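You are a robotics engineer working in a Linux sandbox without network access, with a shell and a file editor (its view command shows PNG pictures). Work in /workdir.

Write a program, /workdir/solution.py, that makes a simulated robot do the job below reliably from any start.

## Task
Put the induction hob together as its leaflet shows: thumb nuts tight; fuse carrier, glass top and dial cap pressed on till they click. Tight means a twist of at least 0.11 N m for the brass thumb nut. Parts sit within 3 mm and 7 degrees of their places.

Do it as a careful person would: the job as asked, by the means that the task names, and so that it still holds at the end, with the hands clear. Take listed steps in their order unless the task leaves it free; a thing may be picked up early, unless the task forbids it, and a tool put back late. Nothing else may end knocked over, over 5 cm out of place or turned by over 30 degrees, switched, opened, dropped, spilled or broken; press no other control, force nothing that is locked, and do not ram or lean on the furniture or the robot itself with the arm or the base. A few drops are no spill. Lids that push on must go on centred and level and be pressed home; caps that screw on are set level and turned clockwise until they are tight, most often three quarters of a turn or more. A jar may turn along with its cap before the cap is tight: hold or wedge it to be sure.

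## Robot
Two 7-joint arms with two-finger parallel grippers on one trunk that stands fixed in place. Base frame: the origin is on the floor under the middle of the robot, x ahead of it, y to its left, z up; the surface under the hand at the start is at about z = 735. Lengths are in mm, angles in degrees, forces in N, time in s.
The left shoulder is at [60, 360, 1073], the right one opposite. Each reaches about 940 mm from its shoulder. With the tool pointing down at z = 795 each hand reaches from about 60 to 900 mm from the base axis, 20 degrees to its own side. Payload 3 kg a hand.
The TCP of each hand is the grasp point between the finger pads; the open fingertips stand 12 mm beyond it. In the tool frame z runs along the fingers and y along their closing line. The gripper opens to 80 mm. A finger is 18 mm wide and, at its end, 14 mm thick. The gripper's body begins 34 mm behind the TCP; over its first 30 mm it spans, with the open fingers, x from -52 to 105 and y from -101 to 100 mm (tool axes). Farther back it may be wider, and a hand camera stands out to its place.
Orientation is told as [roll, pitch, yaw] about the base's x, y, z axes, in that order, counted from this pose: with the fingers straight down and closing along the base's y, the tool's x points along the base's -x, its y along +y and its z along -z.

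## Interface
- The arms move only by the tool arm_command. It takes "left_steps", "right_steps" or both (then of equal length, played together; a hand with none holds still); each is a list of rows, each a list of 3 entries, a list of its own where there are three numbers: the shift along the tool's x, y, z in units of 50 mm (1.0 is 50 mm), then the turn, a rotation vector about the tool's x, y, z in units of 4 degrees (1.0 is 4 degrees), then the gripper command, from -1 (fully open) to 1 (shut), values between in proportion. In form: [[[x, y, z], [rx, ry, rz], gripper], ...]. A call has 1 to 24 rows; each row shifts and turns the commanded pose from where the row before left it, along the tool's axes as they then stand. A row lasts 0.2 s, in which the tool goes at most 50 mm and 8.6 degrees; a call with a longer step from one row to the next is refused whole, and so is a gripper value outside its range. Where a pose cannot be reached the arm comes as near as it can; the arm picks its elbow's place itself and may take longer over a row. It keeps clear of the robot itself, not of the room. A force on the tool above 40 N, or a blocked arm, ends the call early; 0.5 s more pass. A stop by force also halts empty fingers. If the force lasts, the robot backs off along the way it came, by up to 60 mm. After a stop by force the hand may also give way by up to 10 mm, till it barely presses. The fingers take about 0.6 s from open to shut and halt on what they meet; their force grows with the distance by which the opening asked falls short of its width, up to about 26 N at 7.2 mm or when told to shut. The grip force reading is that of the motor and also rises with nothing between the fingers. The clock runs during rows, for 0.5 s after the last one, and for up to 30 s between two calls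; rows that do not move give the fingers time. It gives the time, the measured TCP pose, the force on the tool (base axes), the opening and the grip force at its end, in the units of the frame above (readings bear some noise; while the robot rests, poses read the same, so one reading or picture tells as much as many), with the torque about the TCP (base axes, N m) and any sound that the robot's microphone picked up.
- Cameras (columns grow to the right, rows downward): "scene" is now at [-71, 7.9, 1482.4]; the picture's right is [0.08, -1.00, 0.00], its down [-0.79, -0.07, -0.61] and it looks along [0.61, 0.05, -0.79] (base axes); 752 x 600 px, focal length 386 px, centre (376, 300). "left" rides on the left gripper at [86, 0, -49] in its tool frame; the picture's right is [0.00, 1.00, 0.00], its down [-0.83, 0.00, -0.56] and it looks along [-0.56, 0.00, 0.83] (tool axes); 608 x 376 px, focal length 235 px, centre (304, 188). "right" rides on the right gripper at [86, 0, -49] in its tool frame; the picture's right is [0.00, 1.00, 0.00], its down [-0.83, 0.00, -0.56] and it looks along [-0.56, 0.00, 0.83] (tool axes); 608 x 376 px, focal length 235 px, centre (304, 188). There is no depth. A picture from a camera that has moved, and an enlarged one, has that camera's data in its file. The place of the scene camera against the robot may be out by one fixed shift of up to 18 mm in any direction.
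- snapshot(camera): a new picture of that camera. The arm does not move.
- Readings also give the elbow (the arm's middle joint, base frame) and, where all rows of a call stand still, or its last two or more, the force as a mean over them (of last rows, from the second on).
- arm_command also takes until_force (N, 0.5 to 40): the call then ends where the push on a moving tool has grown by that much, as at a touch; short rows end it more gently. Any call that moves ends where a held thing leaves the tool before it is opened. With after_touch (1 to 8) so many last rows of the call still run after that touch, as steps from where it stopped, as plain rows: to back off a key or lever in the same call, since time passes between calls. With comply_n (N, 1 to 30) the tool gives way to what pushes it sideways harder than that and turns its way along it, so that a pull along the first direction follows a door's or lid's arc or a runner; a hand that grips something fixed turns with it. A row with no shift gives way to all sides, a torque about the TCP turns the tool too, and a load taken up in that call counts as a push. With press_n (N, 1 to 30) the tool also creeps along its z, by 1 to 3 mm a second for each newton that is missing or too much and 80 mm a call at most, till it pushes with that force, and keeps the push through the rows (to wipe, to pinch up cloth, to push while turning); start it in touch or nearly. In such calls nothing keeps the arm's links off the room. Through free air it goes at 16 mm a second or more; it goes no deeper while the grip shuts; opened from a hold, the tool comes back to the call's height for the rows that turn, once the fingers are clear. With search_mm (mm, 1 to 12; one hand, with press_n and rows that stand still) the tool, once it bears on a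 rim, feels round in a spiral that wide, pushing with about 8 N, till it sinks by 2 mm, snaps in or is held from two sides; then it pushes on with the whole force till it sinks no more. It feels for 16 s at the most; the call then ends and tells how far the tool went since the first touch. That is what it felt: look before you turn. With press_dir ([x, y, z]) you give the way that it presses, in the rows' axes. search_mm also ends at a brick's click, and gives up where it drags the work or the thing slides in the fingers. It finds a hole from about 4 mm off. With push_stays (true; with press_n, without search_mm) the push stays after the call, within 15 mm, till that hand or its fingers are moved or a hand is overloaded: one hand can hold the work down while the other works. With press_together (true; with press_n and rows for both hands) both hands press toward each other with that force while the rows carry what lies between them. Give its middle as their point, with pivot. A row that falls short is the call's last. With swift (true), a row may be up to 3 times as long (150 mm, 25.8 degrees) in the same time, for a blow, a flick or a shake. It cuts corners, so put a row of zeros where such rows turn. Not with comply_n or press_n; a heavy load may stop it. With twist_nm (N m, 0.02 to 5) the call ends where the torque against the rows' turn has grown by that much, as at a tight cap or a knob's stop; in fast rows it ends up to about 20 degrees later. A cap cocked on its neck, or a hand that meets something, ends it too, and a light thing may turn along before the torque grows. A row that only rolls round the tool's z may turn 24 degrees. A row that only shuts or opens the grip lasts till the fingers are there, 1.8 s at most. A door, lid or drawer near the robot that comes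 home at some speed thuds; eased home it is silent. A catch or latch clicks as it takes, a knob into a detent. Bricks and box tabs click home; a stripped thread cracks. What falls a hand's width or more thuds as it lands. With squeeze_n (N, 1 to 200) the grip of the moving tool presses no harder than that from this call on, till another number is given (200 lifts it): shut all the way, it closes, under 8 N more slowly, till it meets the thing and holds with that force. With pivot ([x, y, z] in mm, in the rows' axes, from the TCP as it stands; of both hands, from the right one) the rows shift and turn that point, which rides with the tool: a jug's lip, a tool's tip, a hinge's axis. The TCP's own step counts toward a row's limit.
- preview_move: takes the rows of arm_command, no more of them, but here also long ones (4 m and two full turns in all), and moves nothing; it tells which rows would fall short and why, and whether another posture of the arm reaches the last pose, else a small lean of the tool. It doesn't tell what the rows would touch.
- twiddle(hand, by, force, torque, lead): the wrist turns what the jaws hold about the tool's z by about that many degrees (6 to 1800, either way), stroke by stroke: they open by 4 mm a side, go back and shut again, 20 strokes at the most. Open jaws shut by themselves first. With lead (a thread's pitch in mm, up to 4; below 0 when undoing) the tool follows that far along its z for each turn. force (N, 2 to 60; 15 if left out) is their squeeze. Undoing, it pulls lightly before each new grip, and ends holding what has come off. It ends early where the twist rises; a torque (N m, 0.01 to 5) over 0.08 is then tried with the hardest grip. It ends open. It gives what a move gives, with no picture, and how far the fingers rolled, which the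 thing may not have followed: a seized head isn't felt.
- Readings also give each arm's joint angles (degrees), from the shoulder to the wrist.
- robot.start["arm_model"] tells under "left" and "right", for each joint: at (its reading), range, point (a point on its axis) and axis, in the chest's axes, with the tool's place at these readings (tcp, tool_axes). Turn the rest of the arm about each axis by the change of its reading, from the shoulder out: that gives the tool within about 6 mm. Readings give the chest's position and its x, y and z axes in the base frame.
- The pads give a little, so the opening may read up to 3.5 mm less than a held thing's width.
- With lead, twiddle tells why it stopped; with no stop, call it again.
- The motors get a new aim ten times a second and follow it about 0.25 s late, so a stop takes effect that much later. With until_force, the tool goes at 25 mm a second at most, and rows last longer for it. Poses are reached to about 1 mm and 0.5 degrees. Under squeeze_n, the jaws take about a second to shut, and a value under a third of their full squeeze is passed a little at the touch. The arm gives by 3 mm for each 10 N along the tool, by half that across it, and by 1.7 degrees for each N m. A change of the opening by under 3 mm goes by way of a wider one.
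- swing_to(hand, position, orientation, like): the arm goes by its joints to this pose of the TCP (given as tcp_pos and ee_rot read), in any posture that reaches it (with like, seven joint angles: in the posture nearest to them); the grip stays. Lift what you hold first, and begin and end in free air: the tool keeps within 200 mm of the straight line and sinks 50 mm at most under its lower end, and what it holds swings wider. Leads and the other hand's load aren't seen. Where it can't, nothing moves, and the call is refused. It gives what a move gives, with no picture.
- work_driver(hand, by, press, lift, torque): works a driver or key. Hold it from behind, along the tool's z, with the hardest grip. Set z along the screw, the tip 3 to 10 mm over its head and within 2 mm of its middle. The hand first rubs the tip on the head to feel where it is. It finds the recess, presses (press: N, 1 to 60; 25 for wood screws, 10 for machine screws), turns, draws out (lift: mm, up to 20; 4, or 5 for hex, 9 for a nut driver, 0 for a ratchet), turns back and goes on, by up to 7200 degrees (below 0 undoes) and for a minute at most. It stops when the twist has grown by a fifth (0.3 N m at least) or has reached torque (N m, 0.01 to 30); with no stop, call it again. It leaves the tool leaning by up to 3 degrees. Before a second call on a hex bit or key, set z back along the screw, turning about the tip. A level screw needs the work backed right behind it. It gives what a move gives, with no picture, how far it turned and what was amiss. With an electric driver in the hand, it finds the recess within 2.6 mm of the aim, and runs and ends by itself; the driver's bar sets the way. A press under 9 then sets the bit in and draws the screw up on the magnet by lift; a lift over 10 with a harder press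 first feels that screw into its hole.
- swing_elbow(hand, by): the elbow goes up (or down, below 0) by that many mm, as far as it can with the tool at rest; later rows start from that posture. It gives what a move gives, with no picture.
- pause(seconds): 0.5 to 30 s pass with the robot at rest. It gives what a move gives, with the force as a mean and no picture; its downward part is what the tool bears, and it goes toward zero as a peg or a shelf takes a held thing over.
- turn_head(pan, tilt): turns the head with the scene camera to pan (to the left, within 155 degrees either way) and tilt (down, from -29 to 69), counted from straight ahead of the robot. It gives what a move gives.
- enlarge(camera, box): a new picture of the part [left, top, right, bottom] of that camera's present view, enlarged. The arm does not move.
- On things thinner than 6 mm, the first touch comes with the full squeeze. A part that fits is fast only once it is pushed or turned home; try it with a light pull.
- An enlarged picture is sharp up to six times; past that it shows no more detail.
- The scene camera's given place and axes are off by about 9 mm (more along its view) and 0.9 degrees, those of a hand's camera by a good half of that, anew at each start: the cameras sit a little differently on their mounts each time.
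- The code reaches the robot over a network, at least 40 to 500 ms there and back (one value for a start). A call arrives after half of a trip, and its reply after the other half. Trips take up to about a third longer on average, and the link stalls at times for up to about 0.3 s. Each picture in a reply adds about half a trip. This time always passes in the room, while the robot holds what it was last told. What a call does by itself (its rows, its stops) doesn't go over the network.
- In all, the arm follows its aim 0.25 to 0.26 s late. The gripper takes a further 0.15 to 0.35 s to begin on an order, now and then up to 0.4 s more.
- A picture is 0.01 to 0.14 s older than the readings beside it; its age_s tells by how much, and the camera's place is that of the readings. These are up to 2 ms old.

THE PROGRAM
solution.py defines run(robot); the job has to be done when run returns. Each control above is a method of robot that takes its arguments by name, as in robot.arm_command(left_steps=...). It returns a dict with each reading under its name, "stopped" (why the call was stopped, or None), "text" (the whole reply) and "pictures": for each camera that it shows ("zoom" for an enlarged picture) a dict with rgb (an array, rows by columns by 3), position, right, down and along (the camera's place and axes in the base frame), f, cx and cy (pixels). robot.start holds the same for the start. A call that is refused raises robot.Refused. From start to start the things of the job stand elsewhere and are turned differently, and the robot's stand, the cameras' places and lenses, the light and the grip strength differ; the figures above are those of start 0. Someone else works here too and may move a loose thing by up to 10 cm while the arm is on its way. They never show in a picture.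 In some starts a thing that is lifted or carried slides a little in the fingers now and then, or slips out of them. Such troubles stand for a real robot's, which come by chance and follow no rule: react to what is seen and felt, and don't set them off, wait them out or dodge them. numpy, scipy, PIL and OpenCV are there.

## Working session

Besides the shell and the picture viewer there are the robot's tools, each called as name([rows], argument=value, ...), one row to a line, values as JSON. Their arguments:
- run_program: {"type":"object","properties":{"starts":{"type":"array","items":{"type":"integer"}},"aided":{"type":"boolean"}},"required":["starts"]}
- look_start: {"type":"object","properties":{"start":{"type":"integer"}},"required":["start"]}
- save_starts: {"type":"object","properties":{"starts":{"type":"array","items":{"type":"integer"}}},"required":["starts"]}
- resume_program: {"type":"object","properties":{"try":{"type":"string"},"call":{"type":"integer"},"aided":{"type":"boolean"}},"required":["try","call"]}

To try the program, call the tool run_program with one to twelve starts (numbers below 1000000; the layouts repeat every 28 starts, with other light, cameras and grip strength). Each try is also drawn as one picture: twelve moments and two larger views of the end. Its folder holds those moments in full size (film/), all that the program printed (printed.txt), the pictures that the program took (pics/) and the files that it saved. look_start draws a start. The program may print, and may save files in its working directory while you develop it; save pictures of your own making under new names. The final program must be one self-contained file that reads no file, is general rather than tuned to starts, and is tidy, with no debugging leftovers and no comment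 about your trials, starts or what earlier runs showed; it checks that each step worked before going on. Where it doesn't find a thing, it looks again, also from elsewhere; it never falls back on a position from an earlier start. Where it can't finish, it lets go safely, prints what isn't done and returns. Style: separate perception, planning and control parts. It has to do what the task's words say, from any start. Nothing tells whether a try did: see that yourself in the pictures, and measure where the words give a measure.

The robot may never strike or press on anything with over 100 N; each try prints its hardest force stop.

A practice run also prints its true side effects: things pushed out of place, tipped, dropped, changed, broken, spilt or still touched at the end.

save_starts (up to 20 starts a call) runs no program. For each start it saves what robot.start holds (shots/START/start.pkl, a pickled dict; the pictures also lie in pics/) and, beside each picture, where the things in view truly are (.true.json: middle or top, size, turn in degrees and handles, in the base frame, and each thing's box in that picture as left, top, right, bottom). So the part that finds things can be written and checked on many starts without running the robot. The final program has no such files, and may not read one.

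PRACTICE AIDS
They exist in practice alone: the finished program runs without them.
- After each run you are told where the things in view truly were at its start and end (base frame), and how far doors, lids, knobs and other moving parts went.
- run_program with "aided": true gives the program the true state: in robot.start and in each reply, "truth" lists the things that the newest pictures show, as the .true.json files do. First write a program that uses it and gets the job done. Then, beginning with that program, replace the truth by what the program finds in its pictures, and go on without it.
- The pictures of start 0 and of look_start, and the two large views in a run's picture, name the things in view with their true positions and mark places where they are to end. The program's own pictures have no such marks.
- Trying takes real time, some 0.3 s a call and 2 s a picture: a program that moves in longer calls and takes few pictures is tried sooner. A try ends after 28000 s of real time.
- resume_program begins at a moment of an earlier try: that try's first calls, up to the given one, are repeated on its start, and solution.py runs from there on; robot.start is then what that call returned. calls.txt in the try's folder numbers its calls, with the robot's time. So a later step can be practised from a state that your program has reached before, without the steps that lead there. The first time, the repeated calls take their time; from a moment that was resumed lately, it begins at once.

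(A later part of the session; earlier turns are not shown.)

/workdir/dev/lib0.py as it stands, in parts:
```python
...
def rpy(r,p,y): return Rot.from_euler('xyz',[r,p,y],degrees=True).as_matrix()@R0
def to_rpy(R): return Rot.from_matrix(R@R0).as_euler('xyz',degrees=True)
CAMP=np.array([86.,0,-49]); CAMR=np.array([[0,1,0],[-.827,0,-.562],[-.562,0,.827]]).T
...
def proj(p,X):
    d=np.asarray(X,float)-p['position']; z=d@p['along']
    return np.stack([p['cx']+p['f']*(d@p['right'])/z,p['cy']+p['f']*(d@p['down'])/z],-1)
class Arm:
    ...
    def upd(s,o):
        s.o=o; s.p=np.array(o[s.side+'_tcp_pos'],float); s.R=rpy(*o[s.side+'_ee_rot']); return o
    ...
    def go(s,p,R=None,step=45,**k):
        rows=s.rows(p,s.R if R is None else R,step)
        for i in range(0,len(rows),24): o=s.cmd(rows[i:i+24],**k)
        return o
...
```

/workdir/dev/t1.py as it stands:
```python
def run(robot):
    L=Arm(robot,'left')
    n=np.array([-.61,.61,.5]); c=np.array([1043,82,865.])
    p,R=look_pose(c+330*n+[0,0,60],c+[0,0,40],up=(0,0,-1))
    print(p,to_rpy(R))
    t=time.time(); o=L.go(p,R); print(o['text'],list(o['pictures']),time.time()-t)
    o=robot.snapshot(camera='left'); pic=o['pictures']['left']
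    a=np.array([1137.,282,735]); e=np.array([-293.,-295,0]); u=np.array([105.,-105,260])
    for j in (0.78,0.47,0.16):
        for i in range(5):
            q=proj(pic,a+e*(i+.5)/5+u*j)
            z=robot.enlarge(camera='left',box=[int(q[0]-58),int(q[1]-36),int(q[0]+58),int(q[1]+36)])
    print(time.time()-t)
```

View /workdir/tmp/l1.png

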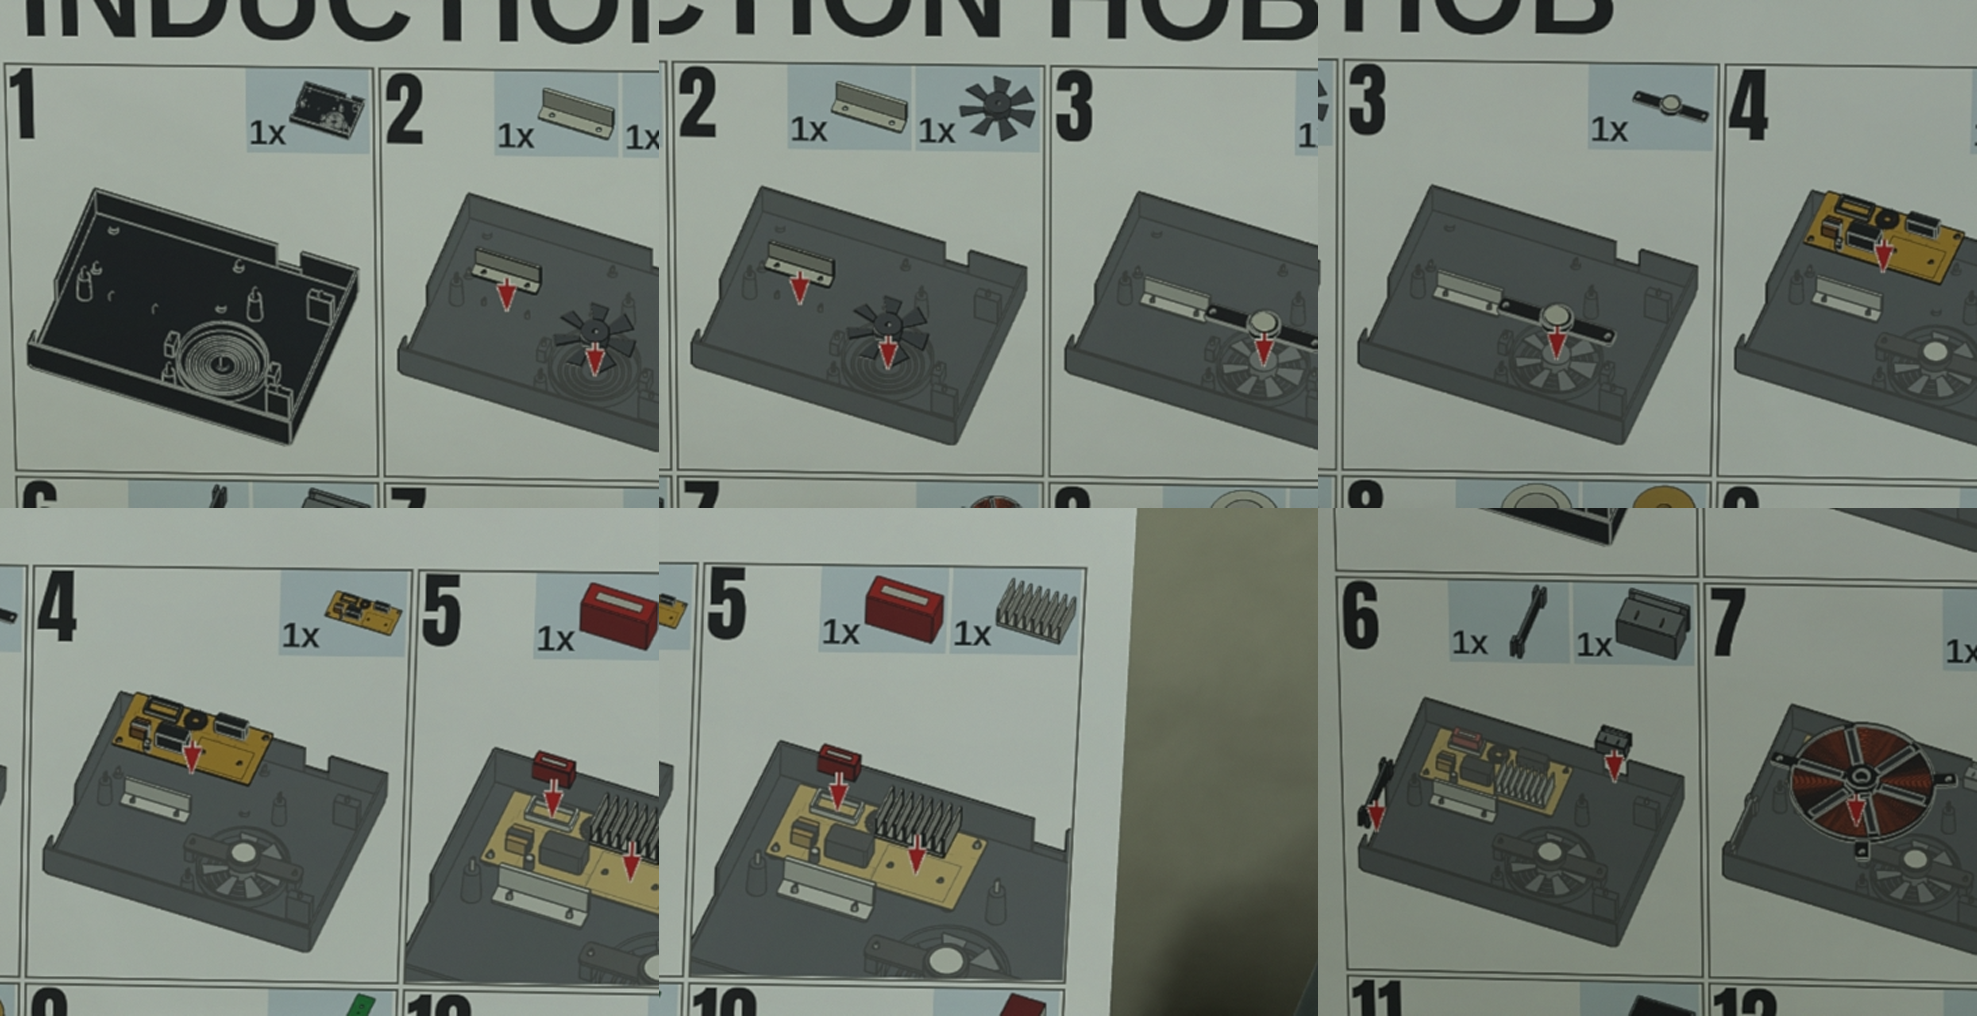

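View /workdir/tmp/l2.png

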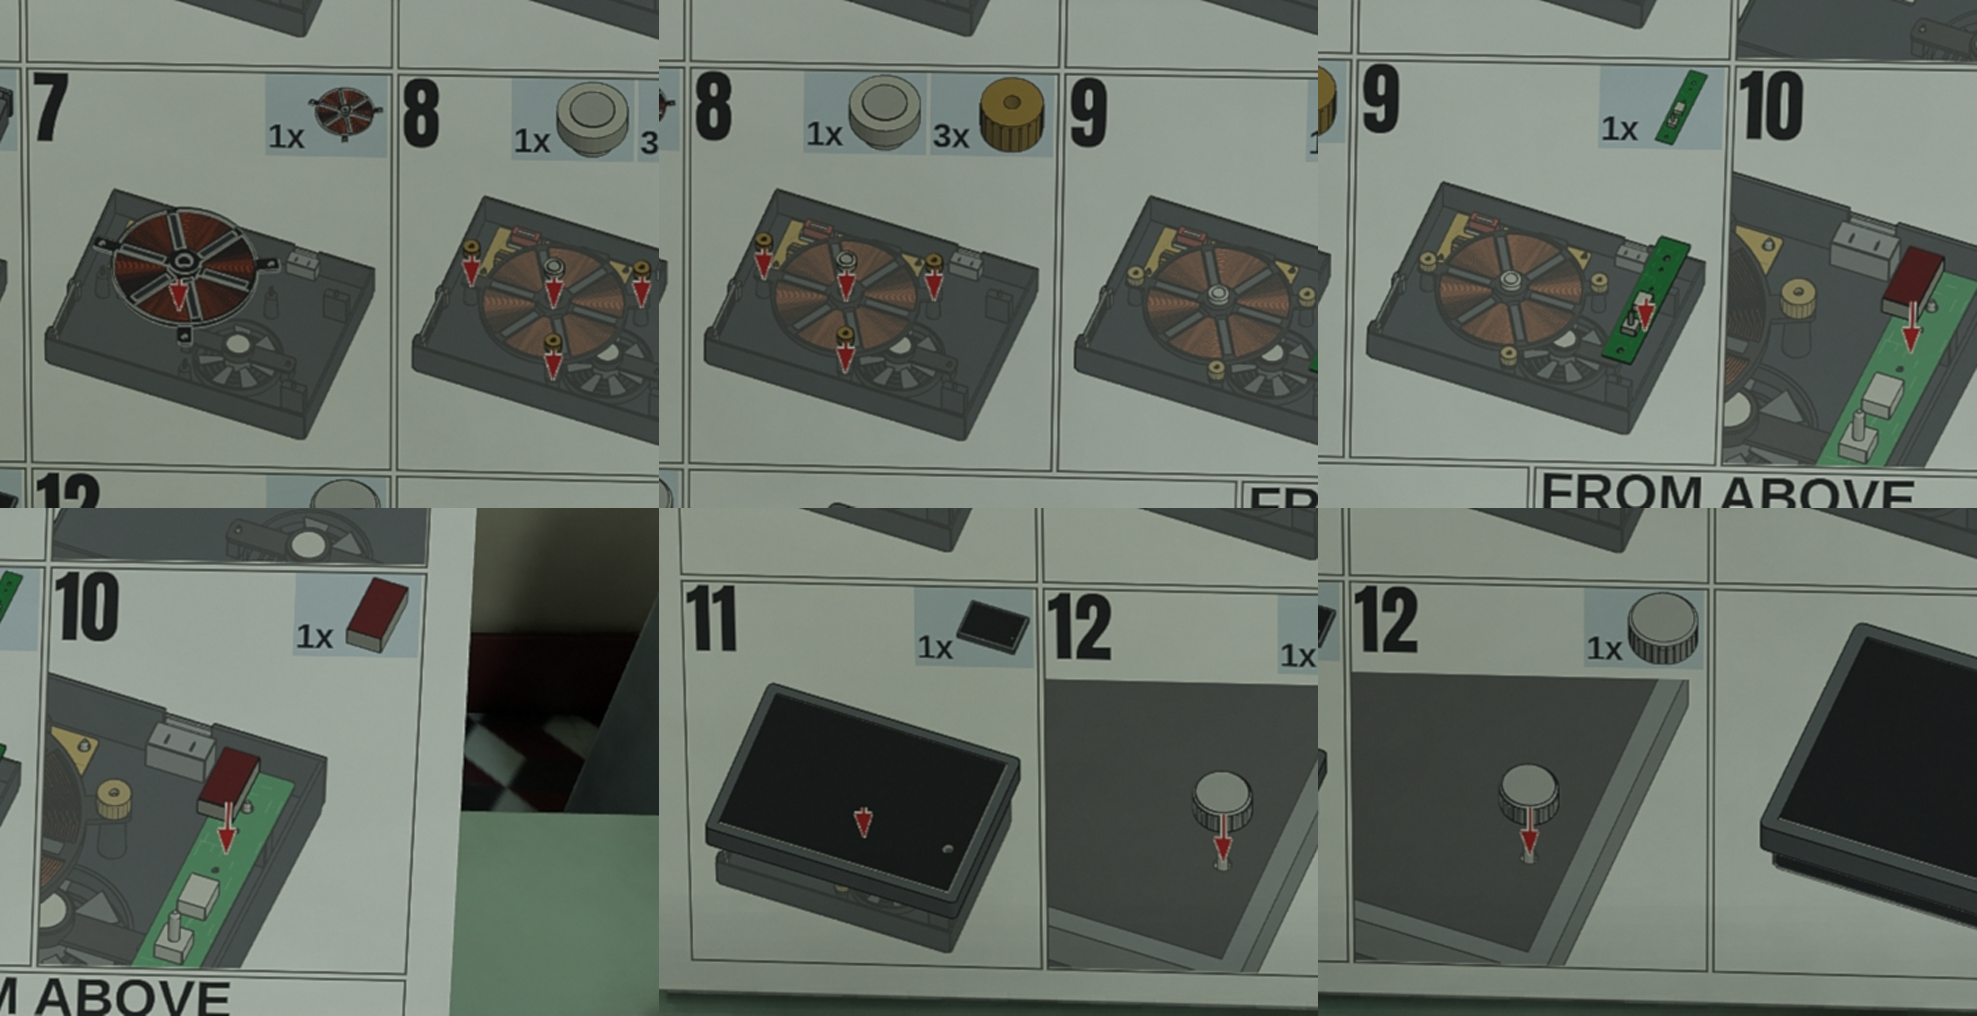

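```bash
cd /workdir
cat > dev/topview.py <<'E'
import sys,json,pickle; sys.path.insert(0,'/workdir/dev')
from lib0 import *
def things(s):
    out=[]
    for c in ('scene','left','right'):
        for x in json.load(open(f'/workdir/shots/{s}/pics/000_{c}.true.json'))['things']:
            if not any(y['name']==x['name'] and y['centre']==x['centre'] for y in out): out.append(x)
    return out
if __name__=='__main__':
  ims=[]
  for s in range(28):
    d=pickle.load(open(f'shots/{s}/start.pkl','rb')); p=d['pictures']['scene']
    k=2.6
    X,Y=np.meshgrid(np.arange(1300,50,-k),np.arange(900,-900,-k),indexing='ij')
    b=[x for x in things(s) if x['name']=='hob base'][0]
    uv=proj(p,np.stack([X,Y,X*0+735],-1)).astype(np.float32)
    im=cv2.remap(p['rgb'][...,::-1].copy(),uv[...,0],uv[...,1],1)
    px=lambda x,y:(int((900-y)/k),int((1300-x)/k))
    for sy in (360,-360):
        for r,c in((795,(0,255,255)),(875,(0,0,255))): cv2.circle(im,px(60,sy),int(r/k),c,1)
    for x in things(s):
        bx=cv2.boxPoints(((x['centre'][0],x['centre'][1]),x['size'][:2],x['yaw']))
        cv2.polylines(im,[np.array([px(*q) for q in bx])],True,(255,0,255),1)
    y0=int(np.clip((900-b['centre'][1]-(330 if b['yaw']>-150 and b['yaw']<0 else 330))/k,0,im.shape[1]-480))
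    im=im[:,y0:y0+480].copy()
    cv2.putText(im,str(s),(5,25),0,0.9,(0,255,255),2); ims.append(im)
  for g,l in enumerate([[0,1,2,3,8,9,10,13],[12,14,18,20,23,25,26,27]]):
    o=[ims[i] for i in l]; cv2.imwrite(f'tmp/m{g}.png',np.vstack([np.hstack(o[:4]),np.hstack(o[4:])]))
E
python3 dev/topview.py
```

```text
(no output)
```

View /workdir/tmp/m0.png

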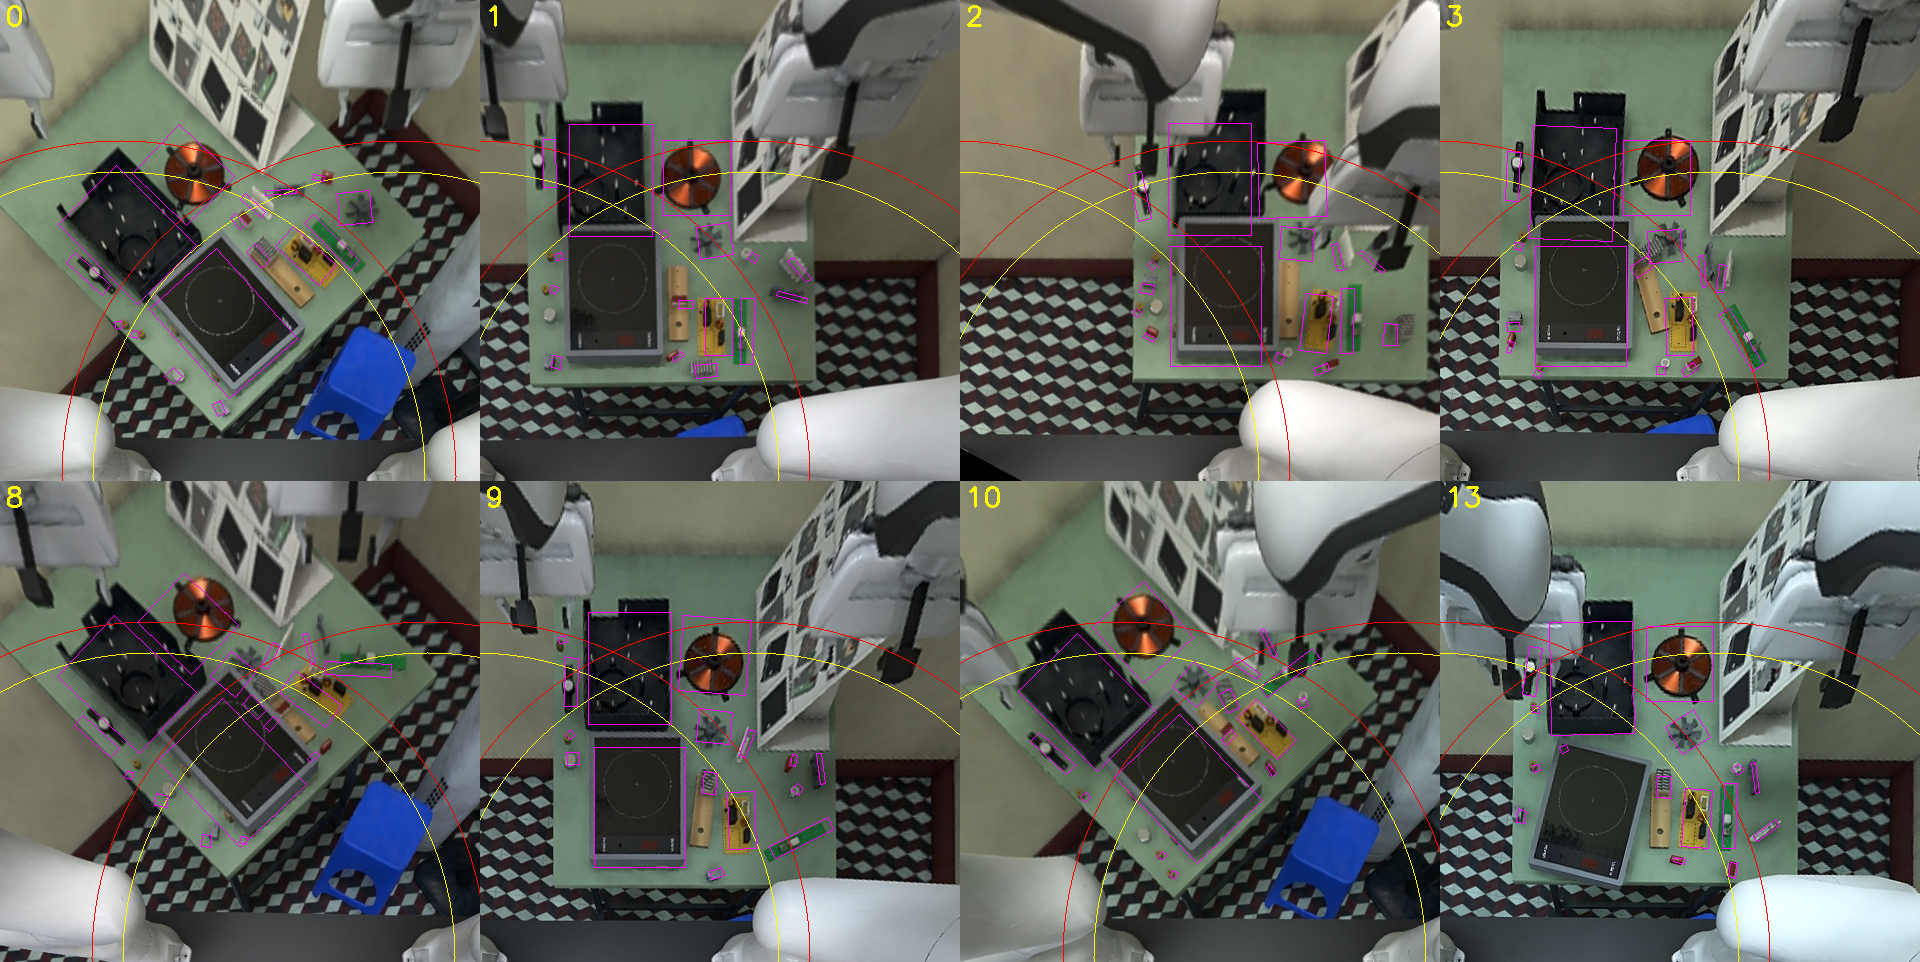

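```bash
cd /workdir; cat > dev/reachstat.py <<'E'
from topview import *
ab={'hob base':'base','hob fan rotor':'rot','hob fan bracket':'brk','air guide':'air','hob main board':'main','hob heat sink':'sink','mains inlet':'inl','vent grille':'vent','hob coil':'coil','green key board':'key','display module':'disp','red fuse carrier':'fuse','brass thumb nut':'nut','hob glass top':'glass','hob dial cap':'cap','heat sensor':'sens'}
for s in range(28):
    T=things(s); o=[]
    for x in T:
        c=x['centre']; dl=np.hypot(c[0]-60,c[1]-360); dr=np.hypot(c[0]-60,c[1]+360)
        if x['name']=='hob base': o.append(f"L{dl:.0f} R{dr:.0f}")
        elif min(dl,dr)>795: o.append(f"{ab[x['name']]}:{min(dl,dr):.0f}{'L' if dl<dr else 'R'}")
    print(s,len(T),' '.join(o))
E
cd dev; python3 reachstat.py; python3 - <<'E'
import pickle
for s in range(0,32,3):
    d=pickle.load(open(f'/workdir/shots/{s}/start.pkl','rb'))
    print(s,[d['pictures'][c]['f'] for c in ('scene','left','right')],d['pictures']['scene']['position'],d['chest position'],d['head pan, tilt'],d['left_tcp_pos'],d['right_tcp_pos'])
E
```

```text
0 16 L629 R943 vent:800R coil:802L fuse:804R
1 16 L848 R852 brk:838L
2 16 L1020 R776
3 16 L844 R844 brk:807L
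4 16 L666 R940 coil:853L disp:816R
5 16 L684 R959 air:874R vent:838R coil:853L
6 16 L629 R943 air:837R coil:816L disp:803R
7 16 L624 R946 sink:810R coil:814L
8 16 L714 R1056 air:845L vent:861R coil:873L
9 16 L854 R816 nut:858L
10 16 L671 R1047 air:820L vent:886R coil:848L
11 16 L684 R958 rot:802L sink:853R vent:798R coil:877L
12 16 L651 R936 coil:870L sens:861R
13 16 L834 R791
14 16 L702 R1038 air:831R vent:837R coil:839L
15 16 L680 R953 coil:853L fuse:848R
16 16 L697 R990 air:883R vent:817R coil:853L
17 16 L637 R949 air:802L coil:824L
18 16 L680 R1011 rot:831R coil:877L
19 16 L656 R919 vent:795R coil:853L sens:850R
20 16 L629 R943 rot:812L coil:863L fuse:800R
21 16 L665 R933 air:817R coil:853L disp:811R
22 16 L678 R957 vent:825R coil:862L
23 16 L665 R993 air:798R vent:809L coil:868L
24 16 L667 R943 vent:843R coil:870L sens:797R
25 16 L713 R1095 coil:871L sens:856L key:814R
26 16 L673 R945 coil:876L
27 16 L675 R950 sink:842R coil:864L disp:818R
0 [386.1, 234.7, 234.7] [ -71.     7.9 1482.4] [-0.0, -0.1, 1073.0] [4.8, 52.5] [511.2, 385.4, 1073.9] [587.4, -163.4, 1035.8]
3 [340.8, 234.7, 234.7] [ -75.2  -29.8 1482.7] [0.0, -0.1, 1072.9] [-18.6, 52.3] [590.7, 246.2, 1065.4] [494.2, -327.5, 1074.5]
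6 [344.3, 234.7, 234.7] [ -69.2   10.5 1484.9] [0.0, 0.1, 1073.1] [6.3, 51.0] [574.1, 346.2, 1084.0] [664.8, -112.9, 982.3]
9 [292.8, 234.7, 234.7] [ -71.   -27.1 1486.6] [-0.0, 0.0, 1073.1] [-16.3, 49.9] [609.4, 109.6, 1000.2] [456.6, -385.9, 1067.3]
12 [314.7, 234.7, 234.7] [-7.5400e+01  9.0000e-01  1.4772e+03] [0.0, 0.1, 1073.0] [0.6, 55.8] [456.7, 307.1, 1042.4] [498.2, -148.8, 986.7]
15 [343.2, 234.7, 234.7] [ -66.8   12.2 1488.1] [-0.1, -0.0, 1072.9] [7.2, 49.1] [576.6, 388.5, 1010.0] [526.2, -126.6, 1040.1]
18 [287.2, 234.7, 234.7] [ -67.3   15.9 1488. ] [0.1, 0.0, 1073.1] [9.3, 49.1] [442.2, 260.3, 995.3] [523.3, -96.4, 1027.5]
21 [292.5, 234.7, 234.7] [-6.7300e+01  1.4000e+00  1.4865e+03] [-0.1, 0.2, 1073.0] [0.8, 50.0] [497.8, 287.1, 1047.3] [531.0, -123.7, 1011.4]
24 [296.6, 234.7, 234.7] [ -68.6   10.1 1485.5] [0.0, -0.1, 1072.9] [6.0, 50.6] [517.7, 267.9, 1015.6] [663.7, -210.3, 1002.5]
27 [372.6, 234.7, 234.7] [ -68.6    5.2 1485. ] [0.1, 0.1, 1073.2] [3.1, 50.9] [510.9, 292.6, 1047.7] [662.1, -195.2, 1068.1]
30 [353.0, 234.7, 234.7] [ -75.8  -50.3 1493.1] [0.1, 0.2, 1073.1] [-29.7, 46.2] [482.0, -55.3, 1042.0] [408.3, -451.1, 1004.6]
```

```bash
cd /workdir; cat >> dev/lib0.py <<'E'
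import json
def hires(robot,cam,pic,pts,k,name,extra=None):
    uv=proj(pic,pts); H,W=pic['rgb'].shape[:2]; w,h=W//k,H//k
    lo=np.maximum(uv.min(0),0); hi=np.minimum(uv.max(0),[W,H])
    nx=int(np.ceil((hi[0]-lo[0])/w)); ny=int(np.ceil((hi[1]-lo[1])/h))
    x0=int(np.clip((lo[0]+hi[0])/2-nx*w/2,0,W-nx*w)); y0=int(np.clip((lo[1]+hi[1])/2-ny*h/2,0,H-ny*h))
    rows=[];first=None
    for j in range(ny):
        r=[]
        for i in range(nx):
            z=robot.enlarge(camera=cam,box=[x0+i*w,y0+j*h,x0+(i+1)*w,y0+(j+1)*h])['pictures']['zoom']; first=first or z; r.append(z['rgb'])
        rows.append(np.hstack(r))
    cv2.imwrite(name+'.png',np.vstack(rows)[...,::-1])
    d={a:(b.tolist() if hasattr(b,'tolist') else b) for a,b in first.items() if a!='rgb'}; d.update(extra or {}); d['cam']=cam
    json.dump(d,open(name+'.json','w'))
def view(A,target,dist,yaw,pitch=0,roll=0):
    R=rpy(roll,pitch,yaw); cam=np.asarray(target,float)-R@CAMR[:,2]*dist
    return cam-R@CAMP,R
def goyaw(A,p,R):
    rad=np.degrees(np.arctan2(A.p[1]-(360 if A.side=='left' else -360),A.p[0]-60)); mid=rad+(-45 if A.side=='left' else 45)
    f=lambda y:(y-mid+180)%360-180+mid
    y0=f(to_rpy(A.R)[2]); y1=f(to_rpy(R)[2])
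    if abs(y1-y0)>150: A.go((A.p+p)/2,rpy(0,0,(y0+y1)/2))
    o=A.go(p,R)
    if np.linalg.norm(A.p-p)>3: print('short',p.round(),A.p,[l for l in o['text'].split('\n') if 'row' in l])
    return o
def shoot(A,target,rad,k,name,h=30):
    o=A.r.snapshot(camera=A.side); A.upd(o) if A.side+'_tcp_pos' in o else None
    pts=[np.array(target)+[rad*np.cos(a),rad*np.sin(a),z] for a in np.arange(8)*np.pi/4 for z in (-h/2,h/2)]
    hires(A.r,A.side,o['pictures'][A.side],pts,k,name,dict(tcp=A.p.tolist(),rot=to_rpy(A.R).tolist(),width=A.o[A.side+'_gripper_width']))
E
cat > dev/t1.py <<'E'
def run(robot):
    L=Arm(robot,'left'); Rr=Arm(robot,'right'); t=time.time()
    c=np.array([689,343,750.])
    for i,(yaw,pitch,d) in enumerate([(0,0,300),(45,0,290),(100,0,300),(-45,0,290),(-45,30,300),(-90,0,290),(-135,0,290),(-180,0,300)]):
        goyaw(L,*view(L,c,d,yaw,pitch)); shoot(L,c,175,4,f'base{i}')
    print(robot.snapshot(camera='left')['text'],time.time()-t)
E
cat dev/lib0.py dev/t1.py > solution.py
```

```text
(no output)
```

run_program(starts=[0])

```text
start 0: the program ran to its end; ended at 27 s after 67 calls; force stops 0; side effects: none; picture: runs/005_start0/film.png
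truly, at the start (base frame, mm): hob base middle [689.0, 343.0, 761.0], turned -135.0 degrees; hob fan rotor middle [759.0, -249.0, 743.0], turned 5.0 degrees; hob fan bracket middle [587.0, 443.0, 741.0], turned -133.0 degrees; air guide middle [765.0, 15.0, 748.0], turned -132.0 degrees; hob main board middle [635.0, -121.0, 746.0], turned -132.0 degrees; hob heat sink middle [634.0, 1.0, 753.0], turned -136.0 degrees; mains inlet middle [238.0, 104.0, 745.0], turned 27.0 degrees; vent grille middle [800.0, -57.0, 747.0], turned -177.0 degrees; hob coil middle [845.0, 197.0, 744.0], turned -134.0 degrees; green key board middle [670.0, -190.0, 752.0], turned -45.0 degrees; display module middle [724.0, 55.0, 744.0], turned 133.0 degrees; red fuse carrier middle [837.0, -155.0, 744.0], turned 79.0 degrees; brass thumb nut middle [430.0, 322.0, 741.0], turned -18.0 degrees; brass thumb nut middle [455.0, 365.0, 741.0], turned 101.0 degrees; hob glass top middle [458.0, 93.0, 778.0], turned -138.0 degrees; hob dial cap middle [322.0, 223.0, 743.0], turned -46.0 degrees
truly, at the end (base frame, mm): hob base middle [689.0, 343.0, 761.0], turned -135.0 degrees; hob fan rotor middle [759.0, -249.0, 743.0], turned 5.0 degrees; hob fan bracket middle [587.0, 443.0, 741.0], turned -133.0 degrees; air guide middle [765.0, 15.0, 748.0], turned -132.0 degrees; hob main board middle [635.0, -121.0, 746.0], turned -132.0 degrees; hob heat sink middle [634.0, 1.0, 753.0], turned -136.0 degrees; mains inlet middle [238.0, 104.0, 745.0], turned 27.0 degrees; vent grille middle [800.0, -57.0, 747.0], turned -177.0 degrees; hob coil middle [845.0, 197.0, 744.0], turned -134.0 degrees; green key board middle [670.0, -190.0, 752.0], turned -45.0 degrees; display module middle [724.0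, 55.0, 744.0], turned 133.0 degrees; red fuse carrier middle [837.0, -155.0, 744.0], turned 79.0 degrees; brass thumb nut middle [496.0, 242.0, 741.0], turned -133.0 degrees; brass thumb nut middle [430.0, 322.0, 741.0], turned -18.0 degrees; brass thumb nut middle [455.0, 365.0, 741.0], turned 101.0 degrees; hob glass top middle [458.0, 93.0, 778.0], turned -138.0 degrees
taken 42.524924755096436
```

```bash
cd /workdir; ls runs/005_start0; cat runs/005_start0/base3.json; python3 -c "
import cv2
for i in range(8): print(cv2.imread(f'runs/005_start0/base{i}.png').shape)
im=cv2.imread('runs/005_start0/base4.png'); cv2.imwrite('tmp/a.png',((im/255.)**0.55*255).astype('uint8'))
"
```

```text
base0.json
base0.png
base1.json
base1.png
base2.json
base2.png
base3.json
base3.png
base4.json
base4.png
base5.json
base5.png
base6.json
base6.png
base7.json
base7.png
calls.txt
film
film.png
pics
printed.txt
solution.py
{"position": [575.8, 459.5, 988.6], "right": [0.7103, 0.7039, -0.0033], "down": [0.5812, -0.5838, 0.567], "along": [0.3971, -0.4047, -0.8237], "f": 938.7, "cx": 612.0, "cy": 740.0, "age_s": 0.107, "tcp": [635.7, 398.2, 939.5], "rot": [-0.20000000000000345, -0.39999999999998787, -45.40000000000001], "width": 80.0, "cam": "left"}(1128, 1216, 3)
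(1128, 1216, 3)
(1128, 1216, 3)
(1128, 1216, 3)
(1504, 1216, 3)
(1128, 1216, 3)
(1128, 1216, 3)
(1128, 1216, 3)
```

View /workdir/tmp/a.png

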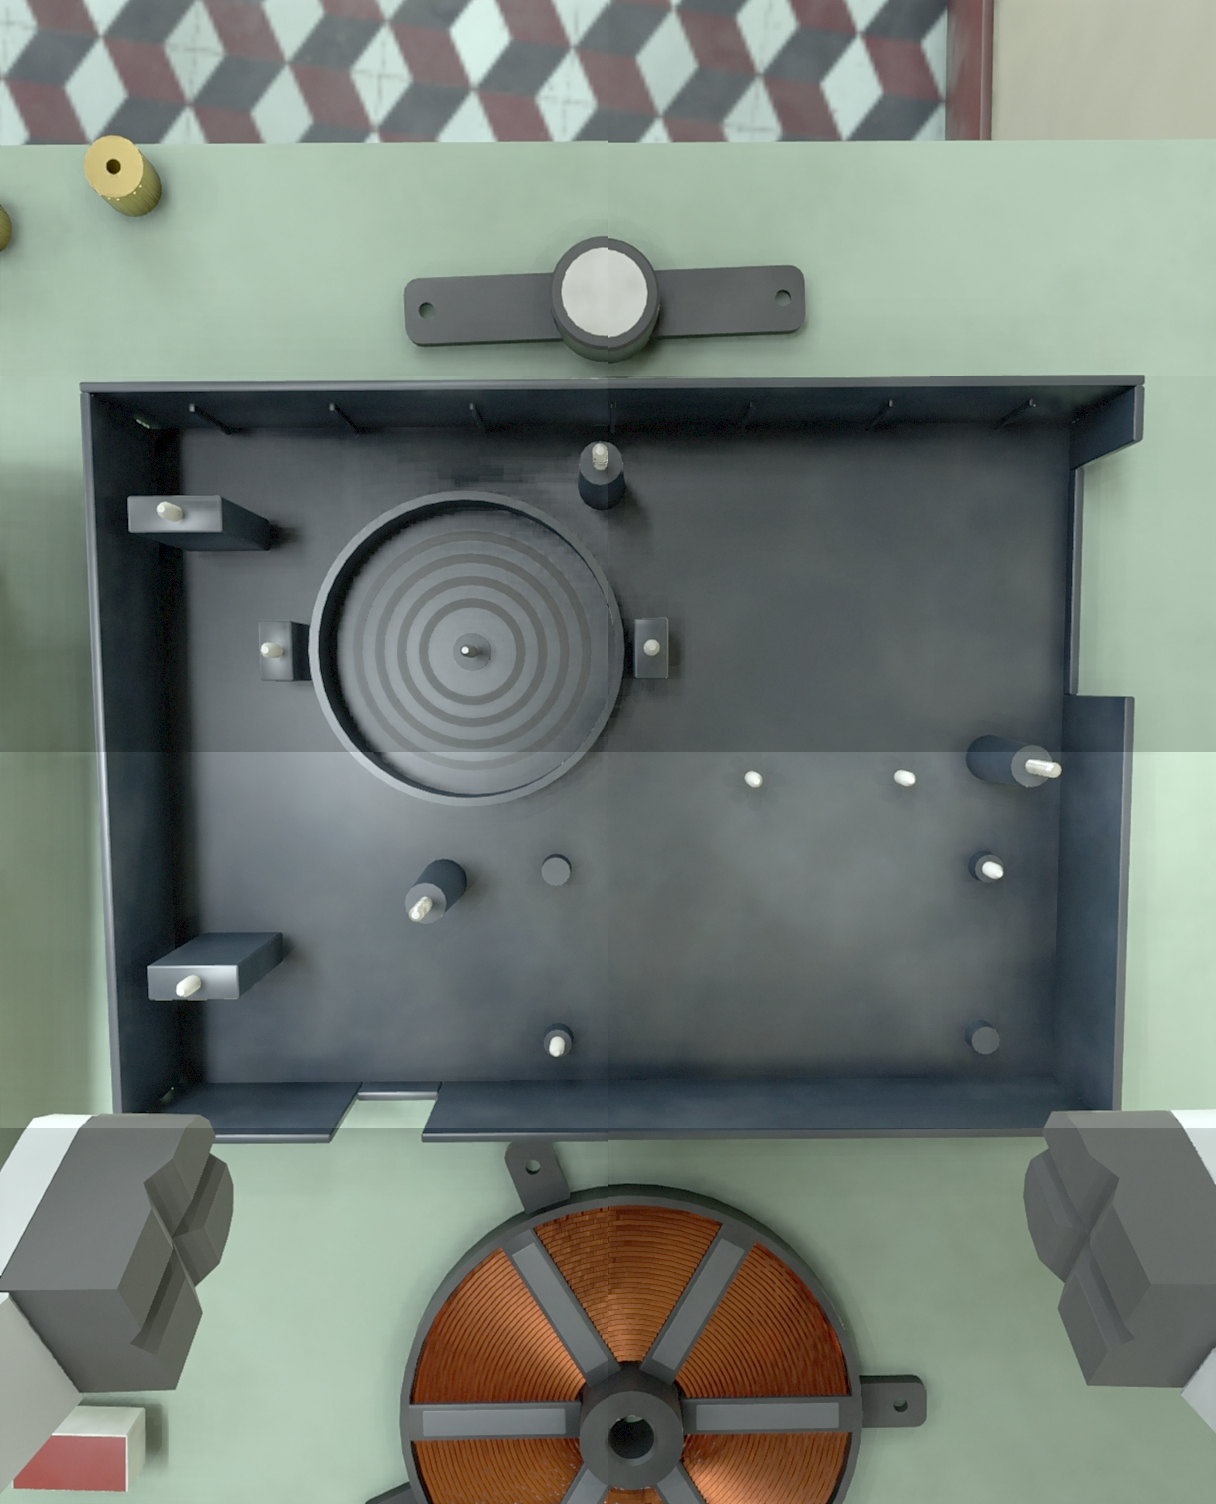

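```bash
cd /workdir; python3 -c "
import cv2,numpy as np
ims=[cv2.imread(f'runs/005_start0/base{i}.png') for i in (6,1)]
im=np.hstack(ims); im=cv2.resize(im,None,fx=0.8,fy=0.8,interpolation=cv2.INTER_AREA); cv2.imwrite('tmp/a.png',((im/255.)**0.6*255).astype('uint8'))
"
```

```text
(no output)
```

View /workdir/tmp/a.png

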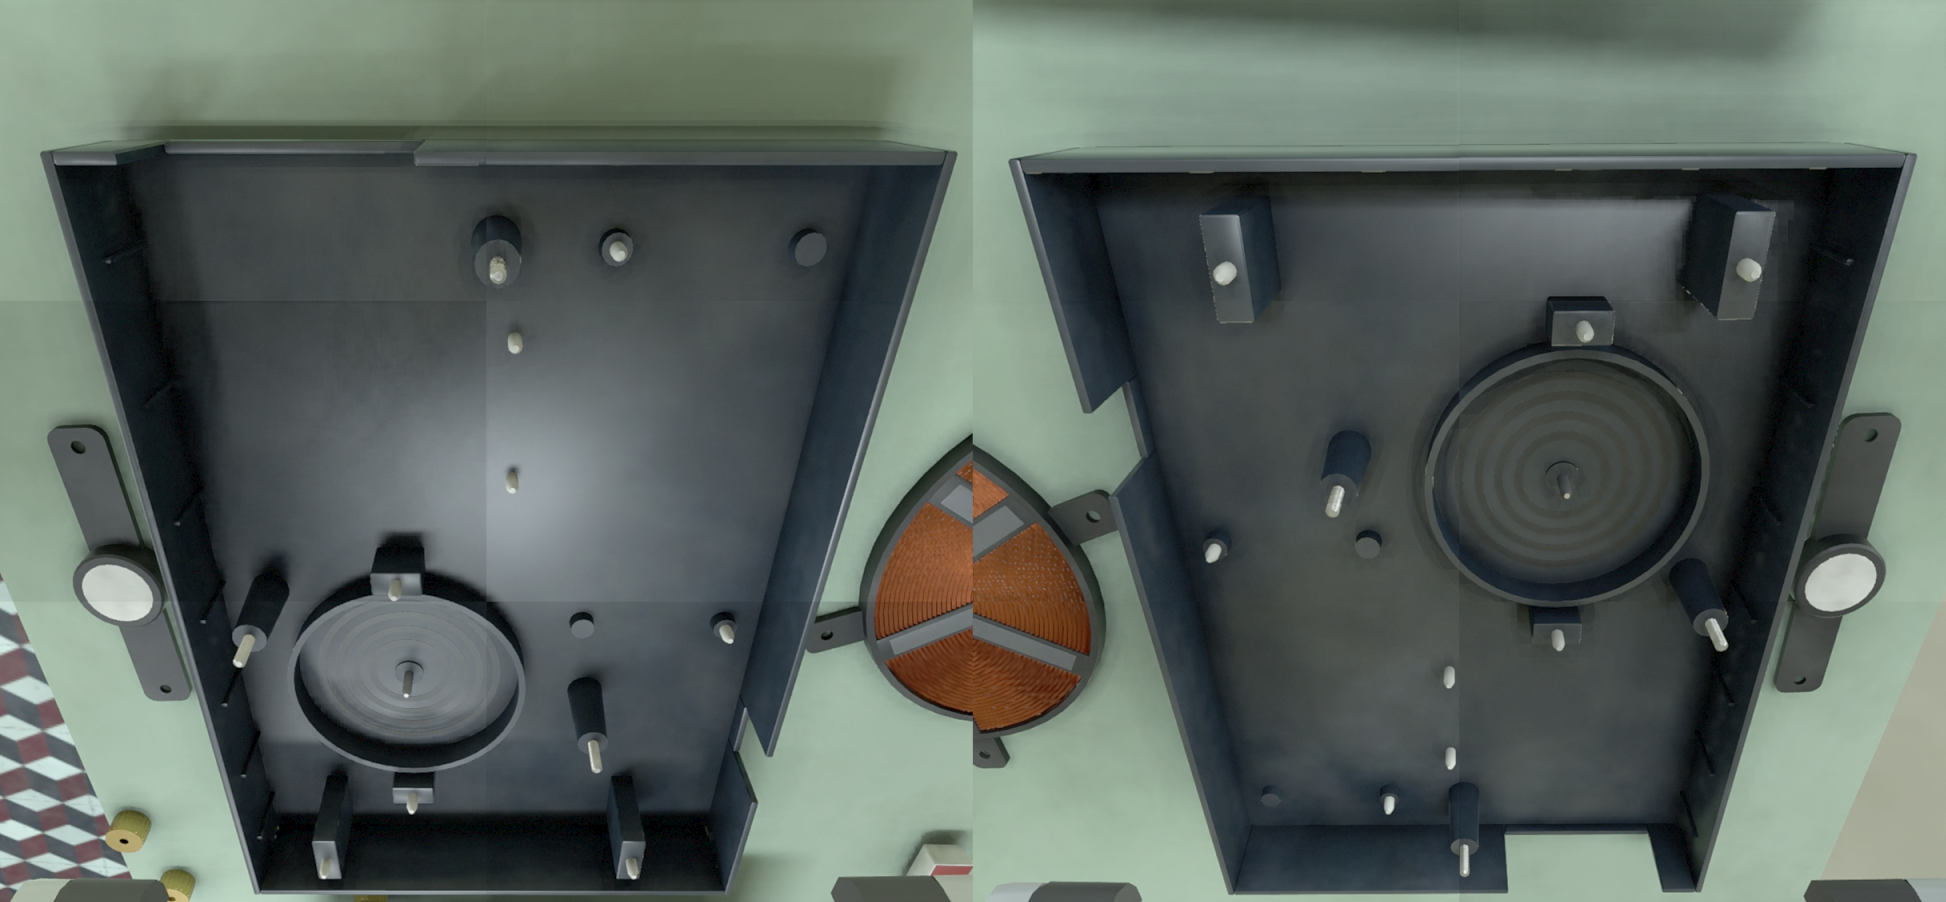

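```bash
cd /workdir; cat > dev/t1.py <<'E'
def run(robot):
    L=Arm(robot,'left'); Rr=Arm(robot,'right'); t=time.time()
    def multi(A,name,c,rad,views,k=4):
        for i,(yaw,pitch,d) in enumerate(views):
            goyaw(A,*view(A,c,d,yaw,pitch)); shoot(A,c,rad,k,f'{name}{i}',h=24)
    Rr.go([450,-450,1050])
    multi(L,'brk',(587,443,741),66,[(-45,0,190),(45,0,190),(-135,0,190),(-45,30,200)])
    multi(L,'nut',(442,343,741),36,[(-45,0,170),(45,0,170),(-135,-20,170)])
    multi(L,'cap',(322,223,743),22,[(-135,0,170),(-45,-20,190),(45,0,170)])
    multi(L,'inl',(238,104,745),22,[(27,0,190),(-63,0,190),(-153,0,190),(-108,-20,190),(-200,0,190)])
    L.go([400,200,1000])
    multi(L,'glass',(458,93,785),190,[(-138,0,330),(-48,25,330),(42,0,330)],k=2)
    multi(L,'gside',(420,190,760),150,[(-48,-35,300)],k=4)
    L.go([600,300,1000],rpy(0,0,-45))
    multi(L,'coil',(835,200,745),100,[(-12,0,250),(-70,0,250),(40,0,250)])
    L.go([450,450,1050],rpy(0,0,0))
    multi(Rr,'main',(635,-121,745),82,[(48,0,210),(138,0,210),(-42,0,210),(138,30,210),(215,0,210)])
    multi(Rr,'key',(670,-190,745),88,[(135,0,210),(45,0,210),(-45,0,210),(135,30,210)])
    multi(Rr,'rot',(759,-249,743),48,[(-20,0,180),(60,0,180),(120,0,180)])
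    multi(Rr,'sink',(634,1,753),40,[(134,0,190),(44,0,190),(-46,0,190),(90,-25,190)])
    multi(Rr,'disp',(724,55,744),26,[(43,0,190),(0,-15,190),(100,-15,190)])
    multi(Rr,'air',(765,15,748),40,[(48,0,190),(0,0,190),(90,-15,190)])
    multi(Rr,'vent',(800,-57,747),44,[(3,0,190),(50,0,190),(93,0,190),(3,-20,190)])
    multi(Rr,'fuse',(837,-155,744),22,[(-11,0,180),(40,0,180),(79,-10,180)])
    Rr.go([600,-200,1000],rpy(0,0,60))
    multi(Rr,'gsidr',(520,0,760),170,[(132,-30,300)],k=4)
    print(time.time()-t)
E
cat dev/lib0.py dev/t1.py > solution.py
```

```text
(no output)
```

run_program(starts=[0])

```text
start 0: the program ran to its end; ended at 197 s after 243 calls; force stops 0; side effects: none; picture: runs/006_start0/film.png
truly, at the start (base frame, mm): hob base middle [689.0, 343.0, 761.0], turned -135.0 degrees; hob fan rotor middle [759.0, -249.0, 743.0], turned 5.0 degrees; hob fan bracket middle [587.0, 443.0, 741.0], turned -133.0 degrees; air guide middle [765.0, 15.0, 748.0], turned -132.0 degrees; hob main board middle [635.0, -121.0, 746.0], turned -132.0 degrees; hob heat sink middle [634.0, 1.0, 753.0], turned -136.0 degrees; mains inlet middle [238.0, 104.0, 745.0], turned 27.0 degrees; vent grille middle [800.0, -57.0, 747.0], turned -177.0 degrees; hob coil middle [845.0, 197.0, 744.0], turned -134.0 degrees; green key board middle [670.0, -190.0, 752.0], turned -45.0 degrees; display module middle [724.0, 55.0, 744.0], turned 133.0 degrees; red fuse carrier middle [837.0, -155.0, 744.0], turned 79.0 degrees; brass thumb nut middle [430.0, 322.0, 741.0], turned -18.0 degrees; brass thumb nut middle [455.0, 365.0, 741.0], turned 101.0 degrees; hob glass top middle [458.0, 93.0, 778.0], turned -138.0 degrees; hob dial cap middle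 [322.0, 223.0, 743.0], turned -46.0 degrees
truly, at the end (base frame, mm): hob base middle [689.0, 343.0, 761.0], turned -135.0 degrees; hob fan rotor middle [759.0, -249.0, 743.0], turned 5.0 degrees; air guide middle [765.0, 15.0, 748.0], turned -132.0 degrees; hob main board middle [635.0, -121.0, 746.0], turned -132.0 degrees; hob heat sink middle [634.0, 1.0, 753.0], turned -136.0 degrees; mains inlet middle [238.0, 104.0, 745.0], turned 27.0 degrees; vent grille middle [800.0, -57.0, 747.0], turned -177.0 degrees; hob coil middle [845.0, 197.0, 744.0], turned -134.0 degrees; green key board middle [670.0, -190.0, 752.0], turned -45.0 degrees; display module middle [724.0, 55.0, 744.0], turned 133.0 degrees; red fuse carrier middle [837.0, -155.0, 744.0], turned 79.0 degrees; hob glass top middle [458.0, 93.0, 778.0], turned -138.0 degrees; hob parts rack middle [589.0, -43.0, 740.0], turned -136.0 degrees; glass rest middle [458.0, 93.0, 749.0], turned -138.0 degrees
short [282. 263. 838.] [307.2 245.6 834.6] ['left hand out of reach, approached as far as the arm can: row 7 (row 7: joint 4 at its end (1 is at the shoulder); short by 6.0 mm and 8.0 degrees)']
short [ 461.   90. 1030.] [ 458.3   91.1 1029.9] []
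short [298. 325. 876.] [338.1 194.2 935.1] ['left hand out of reach, approached as far as the arm can: row 7 (row 7: joint 4 at its end (1 is at the shoulder); short by 8.0 mm and 2.0 degrees)']
short [ 614. -145.  870.] [ 612.5 -147.5  868.9] []
236.1406111717224
```

```bash
cd /workdir; cat > dev/mont.py <<'E'
import sys,cv2,numpy as np,json
sys.path.insert(0,'/workdir/dev')
from lib0 import proj
def load(n):
    p=json.load(open(n+'.json')); 
    for k in ('position','right','down','along'): p[k]=np.array(p[k])
    p['rgb']=cv2.imread(n+'.png')[...,::-1].copy(); return p
def gam(im,g=0.65): return ((im/255.)**g*255).astype('uint8')
def crop(n,c,rad,size):
    p=load(n); u=proj(p,c); r=rad*p['f']/((np.array(c)-p['position'])@p['along']); s=size/2/r
    M=np.array([[s,0,size/2-s*u[0]],[0,s,size/2-s*u[1]]])
    return gam(cv2.warpAffine(p['rgb'][...,::-1],M,(size,size),flags=cv2.INTER_CUBIC))
def grid(ims,n):
    ims=list(ims)
    while len(ims)%n: ims.append(ims[0]*0)
    return np.vstack([np.hstack(ims[i:i+n]) for i in range(0,len(ims),n)])
E
cd dev; python3 -c "
from mont import *
d='../runs/006_start0/'
o=[crop(d+f'main{i}',(635,-121,745),95,640) for i in (1,2,3)]+[crop(d+f'key{i}',(670,-190,745),100,640) for i in (0,2,3)]
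cv2.imwrite('../tmp/a.png',grid(o,3))
o=[crop(d+f'sink{i}',(634,1,753),48,390) for i in range(4)]+[crop(d+f'rot{i}',(759,-249,743),52,390) for i in (0,)]+[crop(d+f'disp{i}',(724,55,744),32,390) for i in range(3)]+[crop(d+f'air{i}',(765,15,748),48,390) for i in (0,2)]+[crop(d+f'vent{i}',(800,-57,747),50,390) for i in (0,1,2)]+[crop(d+f'fuse{i}',(837,-155,744),26,390) for i in (0,2)]+[crop(d+f'inl{i}',(238,104,745),28,390) for i in (0,1,2,3,4)]
cv2.imwrite('../tmp/b.png',grid(o,5))
"
```

```text
(no output)
```

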